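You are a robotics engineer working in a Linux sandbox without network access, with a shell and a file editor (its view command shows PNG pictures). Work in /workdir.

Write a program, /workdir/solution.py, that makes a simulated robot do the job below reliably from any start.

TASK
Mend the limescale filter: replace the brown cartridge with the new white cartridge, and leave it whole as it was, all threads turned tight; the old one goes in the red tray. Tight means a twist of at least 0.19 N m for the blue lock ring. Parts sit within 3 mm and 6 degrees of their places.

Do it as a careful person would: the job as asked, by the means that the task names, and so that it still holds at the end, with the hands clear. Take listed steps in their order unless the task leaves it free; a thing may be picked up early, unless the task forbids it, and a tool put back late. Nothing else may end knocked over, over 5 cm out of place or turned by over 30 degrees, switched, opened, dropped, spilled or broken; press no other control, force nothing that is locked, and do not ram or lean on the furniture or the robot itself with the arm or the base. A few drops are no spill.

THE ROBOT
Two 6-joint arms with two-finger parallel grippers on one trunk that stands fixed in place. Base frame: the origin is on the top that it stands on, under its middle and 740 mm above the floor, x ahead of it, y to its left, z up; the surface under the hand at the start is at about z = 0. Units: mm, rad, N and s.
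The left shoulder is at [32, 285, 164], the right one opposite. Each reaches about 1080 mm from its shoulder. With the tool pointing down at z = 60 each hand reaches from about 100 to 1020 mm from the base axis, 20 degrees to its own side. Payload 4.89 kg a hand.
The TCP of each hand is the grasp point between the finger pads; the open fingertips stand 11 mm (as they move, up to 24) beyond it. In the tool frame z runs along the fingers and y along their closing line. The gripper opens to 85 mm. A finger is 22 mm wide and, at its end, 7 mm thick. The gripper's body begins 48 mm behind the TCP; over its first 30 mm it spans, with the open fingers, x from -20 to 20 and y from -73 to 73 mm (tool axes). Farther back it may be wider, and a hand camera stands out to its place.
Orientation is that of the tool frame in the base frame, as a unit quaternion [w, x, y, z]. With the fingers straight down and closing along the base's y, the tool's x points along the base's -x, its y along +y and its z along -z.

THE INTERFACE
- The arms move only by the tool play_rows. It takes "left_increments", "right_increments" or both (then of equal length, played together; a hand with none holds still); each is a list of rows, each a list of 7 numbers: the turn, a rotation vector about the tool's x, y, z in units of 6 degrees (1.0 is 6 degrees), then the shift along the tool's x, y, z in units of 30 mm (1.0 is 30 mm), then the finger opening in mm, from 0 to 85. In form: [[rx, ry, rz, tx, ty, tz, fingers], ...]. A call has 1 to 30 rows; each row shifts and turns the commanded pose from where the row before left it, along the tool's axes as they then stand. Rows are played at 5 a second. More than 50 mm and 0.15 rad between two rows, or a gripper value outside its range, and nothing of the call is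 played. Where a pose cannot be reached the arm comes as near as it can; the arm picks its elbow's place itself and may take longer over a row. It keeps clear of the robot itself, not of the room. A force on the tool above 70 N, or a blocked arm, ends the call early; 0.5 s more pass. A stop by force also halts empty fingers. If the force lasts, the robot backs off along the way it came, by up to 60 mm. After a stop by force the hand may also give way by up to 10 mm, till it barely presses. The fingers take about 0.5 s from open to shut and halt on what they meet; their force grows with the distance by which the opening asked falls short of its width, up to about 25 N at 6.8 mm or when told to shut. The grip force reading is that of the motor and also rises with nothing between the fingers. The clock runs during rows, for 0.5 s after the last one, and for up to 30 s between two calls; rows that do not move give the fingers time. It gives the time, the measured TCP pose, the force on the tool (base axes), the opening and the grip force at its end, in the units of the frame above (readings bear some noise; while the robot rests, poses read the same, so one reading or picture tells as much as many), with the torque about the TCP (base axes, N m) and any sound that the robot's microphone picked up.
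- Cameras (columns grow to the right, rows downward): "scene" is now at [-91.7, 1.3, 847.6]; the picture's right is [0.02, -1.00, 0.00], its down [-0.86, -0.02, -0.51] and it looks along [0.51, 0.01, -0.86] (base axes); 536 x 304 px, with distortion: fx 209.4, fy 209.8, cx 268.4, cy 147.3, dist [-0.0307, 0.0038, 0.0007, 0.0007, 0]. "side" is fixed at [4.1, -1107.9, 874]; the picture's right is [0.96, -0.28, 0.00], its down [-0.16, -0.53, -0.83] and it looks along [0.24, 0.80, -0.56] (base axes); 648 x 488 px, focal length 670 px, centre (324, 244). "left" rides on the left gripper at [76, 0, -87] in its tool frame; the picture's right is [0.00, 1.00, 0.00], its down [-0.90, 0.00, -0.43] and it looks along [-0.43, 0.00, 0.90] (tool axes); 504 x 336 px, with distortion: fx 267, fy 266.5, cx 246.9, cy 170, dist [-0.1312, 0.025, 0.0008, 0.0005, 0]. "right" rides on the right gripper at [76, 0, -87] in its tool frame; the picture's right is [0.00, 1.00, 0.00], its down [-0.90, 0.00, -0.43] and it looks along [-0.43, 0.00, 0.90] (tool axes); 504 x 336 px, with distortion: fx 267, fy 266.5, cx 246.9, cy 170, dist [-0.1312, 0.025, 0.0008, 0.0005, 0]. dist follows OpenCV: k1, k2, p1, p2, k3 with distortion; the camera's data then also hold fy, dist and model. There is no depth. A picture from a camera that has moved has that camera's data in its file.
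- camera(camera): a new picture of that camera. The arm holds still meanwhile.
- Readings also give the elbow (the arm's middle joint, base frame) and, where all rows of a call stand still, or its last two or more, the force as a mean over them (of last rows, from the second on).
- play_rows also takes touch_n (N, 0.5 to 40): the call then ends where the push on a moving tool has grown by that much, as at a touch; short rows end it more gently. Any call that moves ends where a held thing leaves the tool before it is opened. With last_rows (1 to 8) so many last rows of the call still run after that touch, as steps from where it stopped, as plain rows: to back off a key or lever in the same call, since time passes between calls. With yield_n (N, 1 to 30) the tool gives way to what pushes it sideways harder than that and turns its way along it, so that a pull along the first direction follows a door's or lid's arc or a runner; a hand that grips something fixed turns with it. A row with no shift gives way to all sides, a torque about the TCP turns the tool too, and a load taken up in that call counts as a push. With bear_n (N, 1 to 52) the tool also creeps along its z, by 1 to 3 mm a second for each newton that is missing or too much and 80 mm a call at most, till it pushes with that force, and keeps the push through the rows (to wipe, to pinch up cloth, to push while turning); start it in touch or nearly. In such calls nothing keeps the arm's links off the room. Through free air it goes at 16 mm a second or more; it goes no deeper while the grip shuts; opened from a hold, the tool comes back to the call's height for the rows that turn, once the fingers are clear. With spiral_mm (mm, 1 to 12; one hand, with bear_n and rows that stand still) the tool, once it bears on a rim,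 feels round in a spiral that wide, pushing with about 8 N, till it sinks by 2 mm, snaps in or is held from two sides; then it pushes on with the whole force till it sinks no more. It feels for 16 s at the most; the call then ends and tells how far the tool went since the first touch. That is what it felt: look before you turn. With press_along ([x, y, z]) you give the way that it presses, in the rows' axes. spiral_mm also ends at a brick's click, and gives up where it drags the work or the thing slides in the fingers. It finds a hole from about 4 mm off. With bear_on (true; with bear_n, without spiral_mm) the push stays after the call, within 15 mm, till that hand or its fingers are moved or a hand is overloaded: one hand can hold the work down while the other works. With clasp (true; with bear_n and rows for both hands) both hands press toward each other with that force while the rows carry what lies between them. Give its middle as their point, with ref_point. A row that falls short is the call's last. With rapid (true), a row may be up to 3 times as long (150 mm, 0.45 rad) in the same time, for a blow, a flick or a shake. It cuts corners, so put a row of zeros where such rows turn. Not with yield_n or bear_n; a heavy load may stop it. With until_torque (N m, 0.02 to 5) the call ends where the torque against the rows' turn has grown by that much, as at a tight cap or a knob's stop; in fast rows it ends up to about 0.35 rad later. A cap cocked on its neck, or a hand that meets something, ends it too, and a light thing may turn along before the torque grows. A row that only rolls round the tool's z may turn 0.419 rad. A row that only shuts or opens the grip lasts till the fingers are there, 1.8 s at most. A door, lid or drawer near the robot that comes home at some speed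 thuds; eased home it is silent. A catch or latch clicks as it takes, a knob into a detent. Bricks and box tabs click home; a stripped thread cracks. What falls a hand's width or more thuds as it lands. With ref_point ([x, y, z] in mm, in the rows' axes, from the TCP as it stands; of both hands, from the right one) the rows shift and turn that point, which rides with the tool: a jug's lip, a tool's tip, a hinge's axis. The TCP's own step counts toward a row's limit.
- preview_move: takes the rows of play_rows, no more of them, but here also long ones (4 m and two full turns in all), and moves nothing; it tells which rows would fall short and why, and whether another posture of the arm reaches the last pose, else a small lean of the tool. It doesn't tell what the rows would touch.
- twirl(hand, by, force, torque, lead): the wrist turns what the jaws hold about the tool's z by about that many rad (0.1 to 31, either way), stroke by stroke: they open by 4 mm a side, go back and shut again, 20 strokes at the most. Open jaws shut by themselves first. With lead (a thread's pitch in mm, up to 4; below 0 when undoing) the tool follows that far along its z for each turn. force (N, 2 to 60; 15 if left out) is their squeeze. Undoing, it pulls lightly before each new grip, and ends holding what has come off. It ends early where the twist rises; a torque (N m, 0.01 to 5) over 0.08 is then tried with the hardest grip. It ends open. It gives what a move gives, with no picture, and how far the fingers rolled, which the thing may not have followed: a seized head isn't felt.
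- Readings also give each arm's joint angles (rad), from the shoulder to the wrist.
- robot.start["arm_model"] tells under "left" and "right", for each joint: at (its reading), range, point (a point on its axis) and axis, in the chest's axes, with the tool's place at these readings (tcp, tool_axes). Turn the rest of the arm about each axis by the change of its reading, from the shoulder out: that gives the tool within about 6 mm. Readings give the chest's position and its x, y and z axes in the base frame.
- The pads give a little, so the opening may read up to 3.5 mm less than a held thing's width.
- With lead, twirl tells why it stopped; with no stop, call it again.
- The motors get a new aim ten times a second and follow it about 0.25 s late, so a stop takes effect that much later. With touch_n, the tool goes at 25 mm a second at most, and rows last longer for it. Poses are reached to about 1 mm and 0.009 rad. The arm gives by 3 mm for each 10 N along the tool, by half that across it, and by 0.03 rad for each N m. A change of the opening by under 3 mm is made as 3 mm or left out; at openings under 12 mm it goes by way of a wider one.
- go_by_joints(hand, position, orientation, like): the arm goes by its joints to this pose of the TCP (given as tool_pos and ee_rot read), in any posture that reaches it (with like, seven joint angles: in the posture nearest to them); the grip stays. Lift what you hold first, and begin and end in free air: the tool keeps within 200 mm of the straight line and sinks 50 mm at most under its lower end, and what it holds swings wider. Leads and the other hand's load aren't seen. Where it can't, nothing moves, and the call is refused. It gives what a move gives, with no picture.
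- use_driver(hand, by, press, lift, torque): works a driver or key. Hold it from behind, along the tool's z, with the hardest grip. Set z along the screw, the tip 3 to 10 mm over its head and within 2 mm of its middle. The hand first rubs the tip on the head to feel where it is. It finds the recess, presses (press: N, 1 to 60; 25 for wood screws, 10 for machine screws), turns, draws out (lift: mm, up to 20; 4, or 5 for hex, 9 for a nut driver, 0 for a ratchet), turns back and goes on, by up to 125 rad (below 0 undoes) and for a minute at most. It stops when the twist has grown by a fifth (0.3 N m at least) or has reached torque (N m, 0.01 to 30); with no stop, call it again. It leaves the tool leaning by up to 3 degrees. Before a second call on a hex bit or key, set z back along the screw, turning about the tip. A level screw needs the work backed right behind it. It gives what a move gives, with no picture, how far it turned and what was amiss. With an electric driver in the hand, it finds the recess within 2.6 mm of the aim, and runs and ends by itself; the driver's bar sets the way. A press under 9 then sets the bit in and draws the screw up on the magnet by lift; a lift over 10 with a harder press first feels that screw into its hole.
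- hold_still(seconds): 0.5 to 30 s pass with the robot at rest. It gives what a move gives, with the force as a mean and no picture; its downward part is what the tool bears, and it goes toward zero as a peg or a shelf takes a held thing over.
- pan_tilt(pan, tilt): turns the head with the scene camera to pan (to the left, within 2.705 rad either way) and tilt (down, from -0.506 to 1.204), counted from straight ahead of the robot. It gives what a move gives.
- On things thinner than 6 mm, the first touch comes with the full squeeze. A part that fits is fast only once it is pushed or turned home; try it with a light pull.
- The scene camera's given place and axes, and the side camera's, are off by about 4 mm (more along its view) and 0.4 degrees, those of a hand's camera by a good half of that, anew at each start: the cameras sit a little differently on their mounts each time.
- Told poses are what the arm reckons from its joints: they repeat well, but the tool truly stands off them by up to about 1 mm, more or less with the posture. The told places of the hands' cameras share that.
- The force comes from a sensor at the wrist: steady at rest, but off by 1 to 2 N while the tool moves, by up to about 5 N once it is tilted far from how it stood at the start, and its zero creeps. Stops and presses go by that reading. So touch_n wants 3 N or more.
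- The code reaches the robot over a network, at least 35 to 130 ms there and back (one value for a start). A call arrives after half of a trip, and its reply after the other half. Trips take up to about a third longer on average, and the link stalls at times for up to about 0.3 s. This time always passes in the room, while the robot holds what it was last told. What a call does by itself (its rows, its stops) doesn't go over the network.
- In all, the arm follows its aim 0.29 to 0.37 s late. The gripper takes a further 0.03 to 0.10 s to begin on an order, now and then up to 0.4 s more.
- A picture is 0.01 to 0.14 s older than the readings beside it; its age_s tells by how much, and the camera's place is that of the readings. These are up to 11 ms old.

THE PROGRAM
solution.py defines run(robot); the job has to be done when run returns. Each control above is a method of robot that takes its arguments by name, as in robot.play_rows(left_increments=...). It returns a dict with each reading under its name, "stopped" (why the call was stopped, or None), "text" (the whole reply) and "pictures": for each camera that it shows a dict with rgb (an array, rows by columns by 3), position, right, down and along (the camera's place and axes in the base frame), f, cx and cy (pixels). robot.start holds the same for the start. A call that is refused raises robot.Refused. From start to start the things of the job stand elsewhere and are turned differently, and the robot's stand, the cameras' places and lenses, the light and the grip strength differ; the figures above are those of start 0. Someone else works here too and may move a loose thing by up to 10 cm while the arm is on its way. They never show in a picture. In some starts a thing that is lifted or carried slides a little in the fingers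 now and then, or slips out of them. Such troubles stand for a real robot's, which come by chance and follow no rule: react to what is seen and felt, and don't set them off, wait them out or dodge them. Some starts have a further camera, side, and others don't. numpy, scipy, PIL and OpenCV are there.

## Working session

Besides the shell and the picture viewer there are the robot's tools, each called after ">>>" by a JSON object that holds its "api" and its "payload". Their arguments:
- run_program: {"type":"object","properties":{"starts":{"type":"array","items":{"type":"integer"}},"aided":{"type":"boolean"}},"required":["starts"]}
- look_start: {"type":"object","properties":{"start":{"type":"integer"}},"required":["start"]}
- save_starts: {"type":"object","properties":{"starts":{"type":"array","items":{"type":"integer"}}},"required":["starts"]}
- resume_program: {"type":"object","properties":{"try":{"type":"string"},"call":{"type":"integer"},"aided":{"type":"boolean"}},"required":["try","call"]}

Start 0 reads:
time: 0.0
left_tool_pos: [529.7, 185.1, 354.3]
left_ee_rot: [0.0, 0.0, 1.0, 0.0]
left_force: [-0.2, 0.2, 0.0]
left_wrist_torque: [-0.03, -0.03, 0.0]
left_opening: 85.2
left_grip_force: 0.1
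left_joint angles: [0.206, 0.037, 0.0, 1.515, 1.552, 1.571, 0.206]
left_elbow: [74.0, 410.0, 588.9]
right_tool_pos: [566.9, -263.1, 265.1]
right_ee_rot: [0.0, 0.001, 1.0, 0.001]
right_force: [0.0, -0.1, -0.2]
right_wrist_torque: [0.02, 0.0, -0.01]
right_opening: 85.2
right_grip_force: 0.1
right_joint angles: [0.044, 0.07, 0.0, 1.707, 1.778, 1.569, 0.045]
right_elbow: [90.0, -411.9, 588.1]
chest position: [0.0, -0.0, 164.1]
chest axes: [[1.0, 0.0, 0.0], [0.0, 1.0, 0.0], [0.0, 0.0, 1.0]]
head pan, tilt: [0.021, 1.03]
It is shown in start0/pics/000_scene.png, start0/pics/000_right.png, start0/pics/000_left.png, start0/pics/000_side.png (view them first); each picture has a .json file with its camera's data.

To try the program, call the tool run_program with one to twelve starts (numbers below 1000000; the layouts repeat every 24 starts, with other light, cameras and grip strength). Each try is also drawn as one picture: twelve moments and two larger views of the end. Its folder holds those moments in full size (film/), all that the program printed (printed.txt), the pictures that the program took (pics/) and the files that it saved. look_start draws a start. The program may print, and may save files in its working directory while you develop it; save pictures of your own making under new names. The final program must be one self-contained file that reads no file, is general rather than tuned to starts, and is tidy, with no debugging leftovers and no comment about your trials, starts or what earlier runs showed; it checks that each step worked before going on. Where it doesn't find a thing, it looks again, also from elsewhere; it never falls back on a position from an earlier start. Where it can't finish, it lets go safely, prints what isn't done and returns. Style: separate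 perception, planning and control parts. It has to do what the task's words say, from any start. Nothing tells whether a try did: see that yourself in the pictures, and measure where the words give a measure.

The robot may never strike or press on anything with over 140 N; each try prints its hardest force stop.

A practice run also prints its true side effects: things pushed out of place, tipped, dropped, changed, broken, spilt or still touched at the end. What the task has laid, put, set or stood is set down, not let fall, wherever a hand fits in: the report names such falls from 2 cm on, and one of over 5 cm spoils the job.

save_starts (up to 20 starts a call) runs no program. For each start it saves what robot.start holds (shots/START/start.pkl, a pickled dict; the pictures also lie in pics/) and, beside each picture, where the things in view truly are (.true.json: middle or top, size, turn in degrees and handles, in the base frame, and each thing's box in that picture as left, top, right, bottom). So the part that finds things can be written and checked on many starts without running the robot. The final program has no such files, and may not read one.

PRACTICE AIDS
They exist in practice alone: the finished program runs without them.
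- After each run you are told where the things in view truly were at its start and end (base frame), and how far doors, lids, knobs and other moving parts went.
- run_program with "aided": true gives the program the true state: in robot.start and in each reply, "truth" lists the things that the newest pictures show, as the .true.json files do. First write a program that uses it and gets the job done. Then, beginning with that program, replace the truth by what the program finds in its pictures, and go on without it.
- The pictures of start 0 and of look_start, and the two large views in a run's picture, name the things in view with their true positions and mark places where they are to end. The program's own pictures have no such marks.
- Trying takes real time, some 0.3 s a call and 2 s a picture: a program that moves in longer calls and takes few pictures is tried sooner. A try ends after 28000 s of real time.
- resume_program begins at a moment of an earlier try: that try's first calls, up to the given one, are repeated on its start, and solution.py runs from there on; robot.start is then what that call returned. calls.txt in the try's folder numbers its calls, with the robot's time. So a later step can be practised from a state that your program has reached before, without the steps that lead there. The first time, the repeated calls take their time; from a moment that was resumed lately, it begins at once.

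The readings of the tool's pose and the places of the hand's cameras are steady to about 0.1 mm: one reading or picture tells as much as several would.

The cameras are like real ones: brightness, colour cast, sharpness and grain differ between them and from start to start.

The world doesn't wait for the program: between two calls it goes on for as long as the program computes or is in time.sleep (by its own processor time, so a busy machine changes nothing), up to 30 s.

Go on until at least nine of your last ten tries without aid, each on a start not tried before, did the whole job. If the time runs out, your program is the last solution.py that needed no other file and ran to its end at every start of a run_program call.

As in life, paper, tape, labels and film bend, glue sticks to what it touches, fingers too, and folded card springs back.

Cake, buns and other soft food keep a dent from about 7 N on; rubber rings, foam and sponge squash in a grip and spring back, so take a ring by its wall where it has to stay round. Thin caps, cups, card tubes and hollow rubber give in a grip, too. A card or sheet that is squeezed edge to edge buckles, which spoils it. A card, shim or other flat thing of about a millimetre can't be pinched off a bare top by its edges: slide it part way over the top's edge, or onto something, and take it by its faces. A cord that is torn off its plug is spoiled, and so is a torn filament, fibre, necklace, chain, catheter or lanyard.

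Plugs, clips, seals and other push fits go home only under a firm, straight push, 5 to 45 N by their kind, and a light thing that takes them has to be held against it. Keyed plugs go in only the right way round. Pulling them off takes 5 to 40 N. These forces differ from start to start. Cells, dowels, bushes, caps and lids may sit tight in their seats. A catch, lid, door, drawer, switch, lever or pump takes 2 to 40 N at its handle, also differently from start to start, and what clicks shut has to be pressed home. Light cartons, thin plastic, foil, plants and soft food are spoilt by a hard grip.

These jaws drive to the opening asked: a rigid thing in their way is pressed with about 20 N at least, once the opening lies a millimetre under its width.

```bash
cd /workdir; ls -laR . | head -50; cat start0/pics/*.json; nproc; free -g; python3 -c "import cv2, scipy, numpy, sys; print(cv2.__version__, scipy.__version__, numpy.__version__, sys.version)"
```

```text
.:
total 16
drwxr-xr-x  4 agent agent 4096 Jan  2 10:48 .
drwxr-xr-x 22 root  root  4096 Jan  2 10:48 ..
drwxr-xr-x  2 agent agent 4096 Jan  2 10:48 pics
drwxr-xr-x  3 agent agent 4096 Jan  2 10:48 start0

./pics:
total 8
drwxr-xr-x 2 agent agent 4096 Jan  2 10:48 .
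drwxr-xr-x 4 agent agent 4096 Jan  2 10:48 ..

./start0:
total 12
drwxr-xr-x 3 agent agent 4096 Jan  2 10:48 .
drwxr-xr-x 4 agent agent 4096 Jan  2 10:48 ..
drwxr-xr-x 2 agent agent 4096 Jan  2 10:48 pics

./start0/pics:
total 1264
drwxr-xr-x 2 agent agent   4096 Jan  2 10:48 .
drwxr-xr-x 3 agent agent   4096 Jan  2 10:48 ..
-rw-r--r-- 1 agent agent    270 Jan  1  1970 000_left.json
-rw-r--r-- 1 agent agent 240620 Jan  1  1970 000_left.png
-rw-r--r-- 1 agent agent    270 Jan  1  1970 000_right.json
-rw-r--r-- 1 agent agent 274644 Jan  1  1970 000_right.png
-rw-r--r-- 1 agent agent    271 Jan  1  1970 000_scene.json
-rw-r--r-- 1 agent agent 263303 Jan  1  1970 000_scene.png
-rw-r--r-- 1 agent agent    194 Jan  1  1970 000_side.json
-rw-r--r-- 1 agent agent 480991 Jan  1  1970 000_side.png
{"position": [453.9, 185.0, 442.1], "right": [0.0007, 1.0, -0.0006], "down": [0.9022, -0.0004, 0.4312], "along": [0.4312, -0.0009, -0.9022], "f": 267.0, "cx": 246.9, "cy": 170.0, "fy": 266.5, "dist": [-0.1312, 0.025, 0.0008, 0.0005, 0], "model": "radial", "age_s": 0.04}{"position": [490.9, -262.8, 351.5], "right": [0.0025, 1.0, 0.0006], "down": [0.9025, -0.0025, 0.4307], "along": [0.4307, -0.0005, -0.9025], "f": 267.0, "cx": 246.9, "cy": 170.0, "fy": 266.5, "dist": [-0.1312, 0.025, 0.0008, 0.0005, 0], "model": "radial", "age_s": 0.02}{"position": [-91.7, 1.3, 847.6], "right": [0.0201, -0.9998, 0.0], "down": [-0.8574, -0.0173, -0.5144], "along": [0.5143, 0.0104, -0.8576], "f": 209.4, "cx": 268.4, "cy": 147.3, "fy": 209.8, "dist": [-0.0307, 0.0038, 0.0007, 0.0007, 0], "model": "radial", "age_s": 0.039}{"position": [4.1, -1107.9, 874.0], "right": [0.959, -0.2834, 0.0], "down": [-0.1579, -0.5344, -0.8304], "along": [0.2353, 0.7964, -0.5572], "f": 670.4, "cx": 324.0, "cy": 244.0, "age_s": 0.082}2
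               total        used        free      shared  buff/cache   available
Mem:               3           0           3           0           0           3
Swap:              0           0           0
4.12.0 1.16.1 2.3.5 3.13.15 (main, Aug  5 2026, 12:25:43) [GCC 15.3.0]
```

View /workdir/start0/pics/000_scene.png

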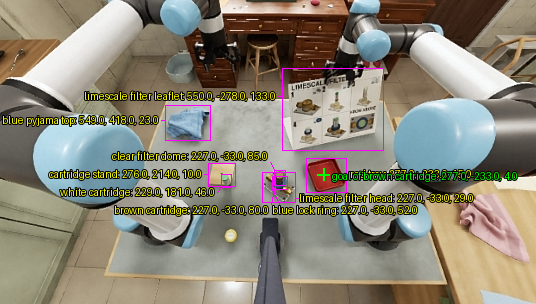

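View /workdir/start0/pics/000_right.png

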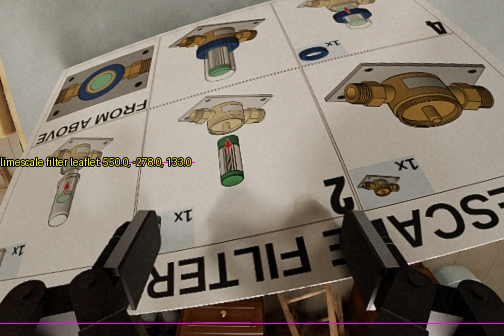

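View /workdir/start0/pics/000_left.png

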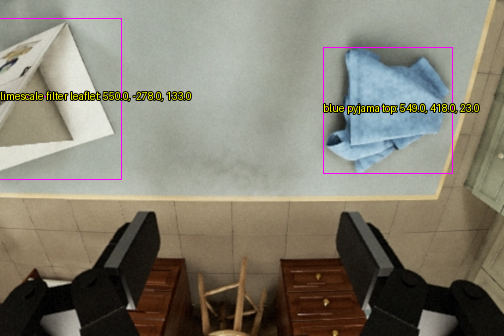

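View /workdir/start0/pics/000_side.png

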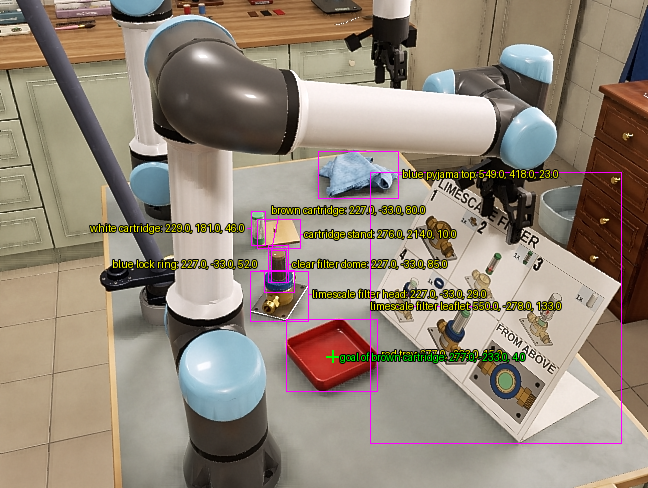

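>>> {"api": "save_starts", "payload": {"starts": [0,1,2,3,4,5,6,7,8,9,10,11,12,13,14,15,16,17,18,19]}}

```text
shots/0: start.pkl, pics/000_scene.true.json, pics/000_right.true.json, pics/000_left.true.json, pics/000_side.true.json
shots/1: start.pkl, pics/000_scene.true.json, pics/000_right.true.json, pics/000_left.true.json, pics/000_side.true.json
shots/2: start.pkl, pics/000_scene.true.json, pics/000_right.true.json, pics/000_left.true.json, pics/000_side.true.json
shots/3: start.pkl, pics/000_scene.true.json, pics/000_right.true.json, pics/000_left.true.json, pics/000_side.true.json
shots/4: start.pkl, pics/000_scene.true.json, pics/000_right.true.json, pics/000_left.true.json, pics/000_side.true.json
shots/5: start.pkl, pics/000_scene.true.json, pics/000_right.true.json, pics/000_left.true.json, pics/000_side.true.json
shots/6: start.pkl, pics/000_scene.true.json, pics/000_right.true.json, pics/000_left.true.json, pics/000_side.true.json
shots/7: start.pkl, pics/000_scene.true.json, pics/000_right.true.json, pics/000_left.true.json, pics/000_side.true.json
shots/8: start.pkl, pics/000_scene.true.json, pics/000_right.true.json, pics/000_left.true.json, pics/000_side.true.json
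shots/9: start.pkl, pics/000_scene.true.json, pics/000_right.true.json, pics/000_left.true.json, pics/000_side.true.json
shots/10: start.pkl, pics/000_scene.true.json, pics/000_right.true.json, pics/000_left.true.json, pics/000_side.true.json
shots/11: start.pkl, pics/000_scene.true.json, pics/000_right.true.json, pics/000_left.true.json, pics/000_side.true.json
shots/12: start.pkl, pics/000_scene.true.json, pics/000_right.true.json, pics/000_left.true.json, pics/000_side.true.json
shots/13: start.pkl, pics/000_scene.true.json, pics/000_right.true.json, pics/000_left.true.json, pics/000_side.true.json
shots/14: start.pkl, pics/000_scene.true.json, pics/000_right.true.json, pics/000_left.true.json, pics/000_side.true.json
shots/15: start.pkl, pics/000_scene.true.json, pics/000_right.true.json, pics/000_left.true.json, pics/000_side.true.json
shots/16: start.pkl, pics/000_scene.true.json, pics/000_right.true.json, pics/000_left.true.json, pics/000_side.true.json
shots/17: start.pkl, pics/000_scene.true.json, pics/000_right.true.json, pics/000_left.true.json, pics/000_side.true.json
shots/18: start.pkl, pics/000_scene.true.json, pics/000_right.true.json, pics/000_left.true.json, pics/000_side.true.json
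shots/19: start.pkl, pics/000_scene.true.json, pics/000_right.true.json, pics/000_left.true.json, pics/000_side.true.json
```

>>> {"api": "save_starts", "payload": {"starts": [20,21,22,23]}}

```text
shots/20: start.pkl, pics/000_scene.true.json, pics/000_right.true.json, pics/000_left.true.json, pics/000_side.true.json
shots/21: start.pkl, pics/000_scene.true.json, pics/000_right.true.json, pics/000_left.true.json, pics/000_side.true.json
shots/22: start.pkl, pics/000_scene.true.json, pics/000_right.true.json, pics/000_left.true.json, pics/000_side.true.json
shots/23: start.pkl, pics/000_scene.true.json, pics/000_right.true.json, pics/000_left.true.json, pics/000_side.true.json
```

```bash
cd /workdir; ls shots/0 shots/0/pics; cat shots/0/pics/000_scene.true.json; echo; python3 -c "
import pickle, pprint
s=pickle.load(open('shots/0/start.pkl','rb'))
for k,v in s.items():
    if k=='pictures':
        for c,p in v.items(): print(c, {a:(b if a!='rgb' else b.shape) for a,b in p.items()})
    else: print(k, ':', v)
"
```

```text
shots/0:
pics
start.pkl

shots/0/pics:
000_left.json
000_left.png
000_left.true.json
000_right.json
000_right.png
000_right.true.json
000_scene.json
000_scene.png
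000_scene.true.json
000_side.json
000_side.png
000_side.true.json
{"time_s": 0.0, "things": [{"name": "limescale filter head", "centre": [227.0, -33.0, 29.0], "size": [120.0, 80.0, 58.0], "yaw": -127.0, "tilt": 0, "foot_top_z": [0.0, 58.0], "box": [262, 172, 295, 202]}, {"name": "white cartridge", "centre": [229.0, 181.0, 46.0], "size": [28.0, 28.0, 76.0], "yaw": -122.0, "tilt": 0, "foot_top_z": [8.0, 84.0], "box": [221, 174, 231, 187]}, {"name": "clear filter dome", "centre": [227.0, -33.0, 85.0], "size": [44.0, 44.0, 86.0], "yaw": -127.0, "tilt": 0, "foot_top_z": [42.0, 128.0], "box": [274, 170, 285, 185]}, {"name": "blue lock ring", "centre": [227.0, -33.0, 52.0], "size": [58.0, 58.0, 18.0], "yaw": -127.0, "tilt": 0, "foot_top_z": [43.0, 61.0], "box": [272, 176, 287, 189]}, {"name": "brown cartridge", "centre": [227.0, -33.0, 80.0], "size": [28.0, 28.0, 76.0], "yaw": -127.0, "tilt": 0, "foot_top_z": [42.0, 118.0], "box": [275, 172, 283, 185]}, {"name": "scale scrap", "top": [277.0, -233.0, 4.0], "size": [124.0, 124.0], "yaw": -75.0}, {"name": "limescale filter leaflet", "centre": [550.0, -278.0, 133.0], "size": [420.0, 193.0, 265.0], "yaw": -75.0, "tilt": 0, "foot_top_z": [0.0, 265.0], "box": [282, 68, 383, 150]}, {"name": "red tray", "centre": [277.0, -233.0, 15.0], "size": [130.0, 130.0, 30.0], "yaw": -75.0, "tilt": 0, "foot_top_z": [0.0, 30.0], "box": [306, 158, 346, 192]}, {"name": "blue pyjama top", "centre": [549.0, 418.0, 23.0], "corners": [[451.0, 341.0, 14.0], [604.0, 318.0, 23.0], [654.0, 410.0, 2.0], [508.0, 531.0, 5.0]], "top_z": 60.0, "own_corners": [[460.0, 398.0, 2.0], [530.0, 339.0, 15.0], [604.0, 330.0, 11.0], [514.0, 519.0, 1.0]], "lies_open": 0.24, "neck": [656.0, 384.0, 14.0], "box": [165, 105, 210, 140]}, {"name": "cartridge stand", "centre": [276.0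, 214.0, 10.0], "size": [100.0, 100.0, 20.0], "yaw": -93.0, "tilt": 0, "foot_top_z": [0.0, 20.0], "box": [208, 163, 235, 186]}]}
stopped : None
text : time: 0.0
left_tool_pos: [529.7, 185.1, 354.3]
left_ee_rot: [0.0, 0.0, 1.0, 0.0]
left_force: [-0.2, 0.2, 0.0]
left_wrist_torque: [-0.03, -0.03, 0.0]
left_opening: 85.2
left_grip_force: 0.1
left_joint angles: [0.206, 0.037, 0.0, 1.515, 1.552, 1.571, 0.206]
left_elbow: [74.0, 410.0, 588.9]
right_tool_pos: [566.9, -263.1, 265.1]
right_ee_rot: [0.0, 0.001, 1.0, 0.001]
right_force: [0.0, -0.1, -0.2]
right_wrist_torque: [0.02, 0.0, -0.01]
right_opening: 85.2
right_grip_force: 0.1
right_joint angles: [0.044, 0.07, 0.0, 1.707, 1.778, 1.569, 0.045]
right_elbow: [90.0, -411.9, 588.1]
chest position: [0.0, -0.0, 164.1]
chest axes: [[1.0, 0.0, 0.0], [0.0, 1.0, 0.0], [0.0, 0.0, 1.0]]
head pan, tilt: [0.021, 1.03]
time : 0.0
left_tool_pos : [529.7, 185.1, 354.3]
left_ee_rot : [0.0, 0.0, 1.0, 0.0]
left_force : [-0.2, 0.2, 0.0]
left_wrist_torque : [-0.03, -0.03, 0.0]
left_opening : 85.2
left_grip_force : 0.1
left_joint angles : [0.206, 0.037, 0.0, 1.515, 1.552, 1.571, 0.206]
left_elbow : [74.0, 410.0, 588.9]
right_tool_pos : [566.9, -263.1, 265.1]
right_ee_rot : [0.0, 0.001, 1.0, 0.001]
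right_force : [0.0, -0.1, -0.2]
right_wrist_torque : [0.02, 0.0, -0.01]
right_opening : 85.2
right_grip_force : 0.1
right_joint angles : [0.044, 0.07, 0.0, 1.707, 1.778, 1.569, 0.045]
right_elbow : [90.0, -411.9, 588.1]
chest position : [0.0, -0.0, 164.1]
chest axes : [[1.0, 0.0, 0.0], [0.0, 1.0, 0.0], [0.0, 0.0, 1.0]]
head pan, tilt : [0.021, 1.03]
scene {'position': array([-91.7,   1.3, 847.6]), 'right': array([ 0.0201, -0.9998,  0.    ]), 'down': array([-0.8574, -0.0173, -0.5144]), 'along': array([ 0.5143,  0.0104, -0.8576]), 'f': 209.4, 'cx': 268.4, 'cy': 147.3, 'fy': 209.8, 'dist': array([-0.0307,  0.0038,  0.0007,  0.0007,  0.    ]), 'model': 'radial', 'age_s': 0.039, 'rgb': (304, 536, 3)}
right {'position': array([ 490.9, -262.8,  351.5]), 'right': array([2.5e-03, 1.0e+00, 6.0e-04]), 'down': array([ 0.9025, -0.0025,  0.4307]), 'along': array([ 4.307e-01, -5.000e-04, -9.025e-01]), 'f': 267.0, 'cx': 246.9, 'cy': 170.0, 'fy': 266.5, 'dist': array([-0.1312,  0.025 ,  0.0008,  0.0005,  0.    ]), 'model': 'radial', 'age_s': 0.02, 'rgb': (336, 504, 3)}
left {'position': array([453.9, 185. , 442.1]), 'right': array([ 7.e-04,  1.e+00, -6.e-04]), 'down': array([ 9.022e-01, -4.000e-04,  4.312e-01]), 'along': array([ 4.312e-01, -9.000e-04, -9.022e-01]), 'f': 267.0, 'cx': 246.9, 'cy': 170.0, 'fy': 266.5, 'dist': array([-0.1312,  0.025 ,  0.0008,  0.0005,  0.    ]), 'model': 'radial', 'age_s': 0.04, 'rgb': (336, 504, 3)}
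side {'position': array([    4.1, -1107.9,   874. ]), 'right': array([ 0.959 , -0.2834,  0.    ]), 'down': array([-0.1579, -0.5344, -0.8304]), 'along': array([ 0.2353,  0.7964, -0.5572]), 'f': 670.4, 'cx': 324.0, 'cy': 244.0, 'age_s': 0.082, 'rgb': (488, 648, 3)}
arm_model : {'left': {'at': [0.2056, 0.03718, 0.00017, 1.51442, 1.5516, 1.57062, 0.20577], 'range': [[-2.96706, 2.96706], [-1.65806, 1.95477], [0.0, 0.0], [0.03491, 2.86234], [-1.15192, 4.76475], [-2.96706, 2.96706], [-3.05433, 3.05433]], 'point': [[60.0, 420.0, 0.0], [31.8, 284.9, 0.0], [31.8, 284.9, 0.0], [74.0, 409.9, 424.7], [457.7, 329.9, 432.2], [431.8, 205.6, 432.2], [529.7, 185.1, 332.2]], 'axis': [[0.0, 0.0, -1.0], [0.2042, 0.9789, 0.0], [0.0, 0.0, 0.0], [0.2042, 0.9789, 0.0], [-0.2042, -0.9789, 0.0], [0.9789, -0.2042, -0.0001], [0.0001, 0.0002, 1.0]], 'slides': [False, False, False, False, False, False, False], 'tcp': [529.6, 185.1, 190.2], 'tool_axes': [[-1.0, -0.0001, 0.0001], [-0.0001, 1.0, -0.0002], [-0.0001, -0.0002, -1.0]]}, 'right': {'at': [0.04433, 0.07051, 0.0, 1.7078, 1.77762, 1.56975, 0.04625], 'range': [[-2.96706, 2.96706], [-1.65806, 1.95477], [0.0, 0.0], [0.03491, 2.86234], [-1.15192, 4.76475], [-2.96706, 2.96706], [-3.05433, 3.05433]], 'point': [[60.0, -420.0, 0.0], [53.9, -282.1, 0.0], [53.9, -282.1, 0.0], [89.6, -411.7, 424.0], [472.8, -394.7, 343.2], [467.2, -267.8, 343.2], [567.0, -263.3, 243.2]], 'axis': [[0.0, 0.0, 1.0], [-0.0442, 0.999, 0.0], [0.0, 0.0, 0.0], [-0.0442, 0.999, 0.0], [0.0442, -0.999, 0.0], [-0.999, -0.0442, 0.0006], [-0.0006, 0.0011, -1.0]], 'slides': [False, False, False, False, False, False, False], 'tcp': [567.0, -263.1, 101.1], 'tool_axes': [[-1.0, 0.0019, 0.0006], [0.0019, 1.0, 0.0011], [-0.0006, 0.0011, -1.0]]}}
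```

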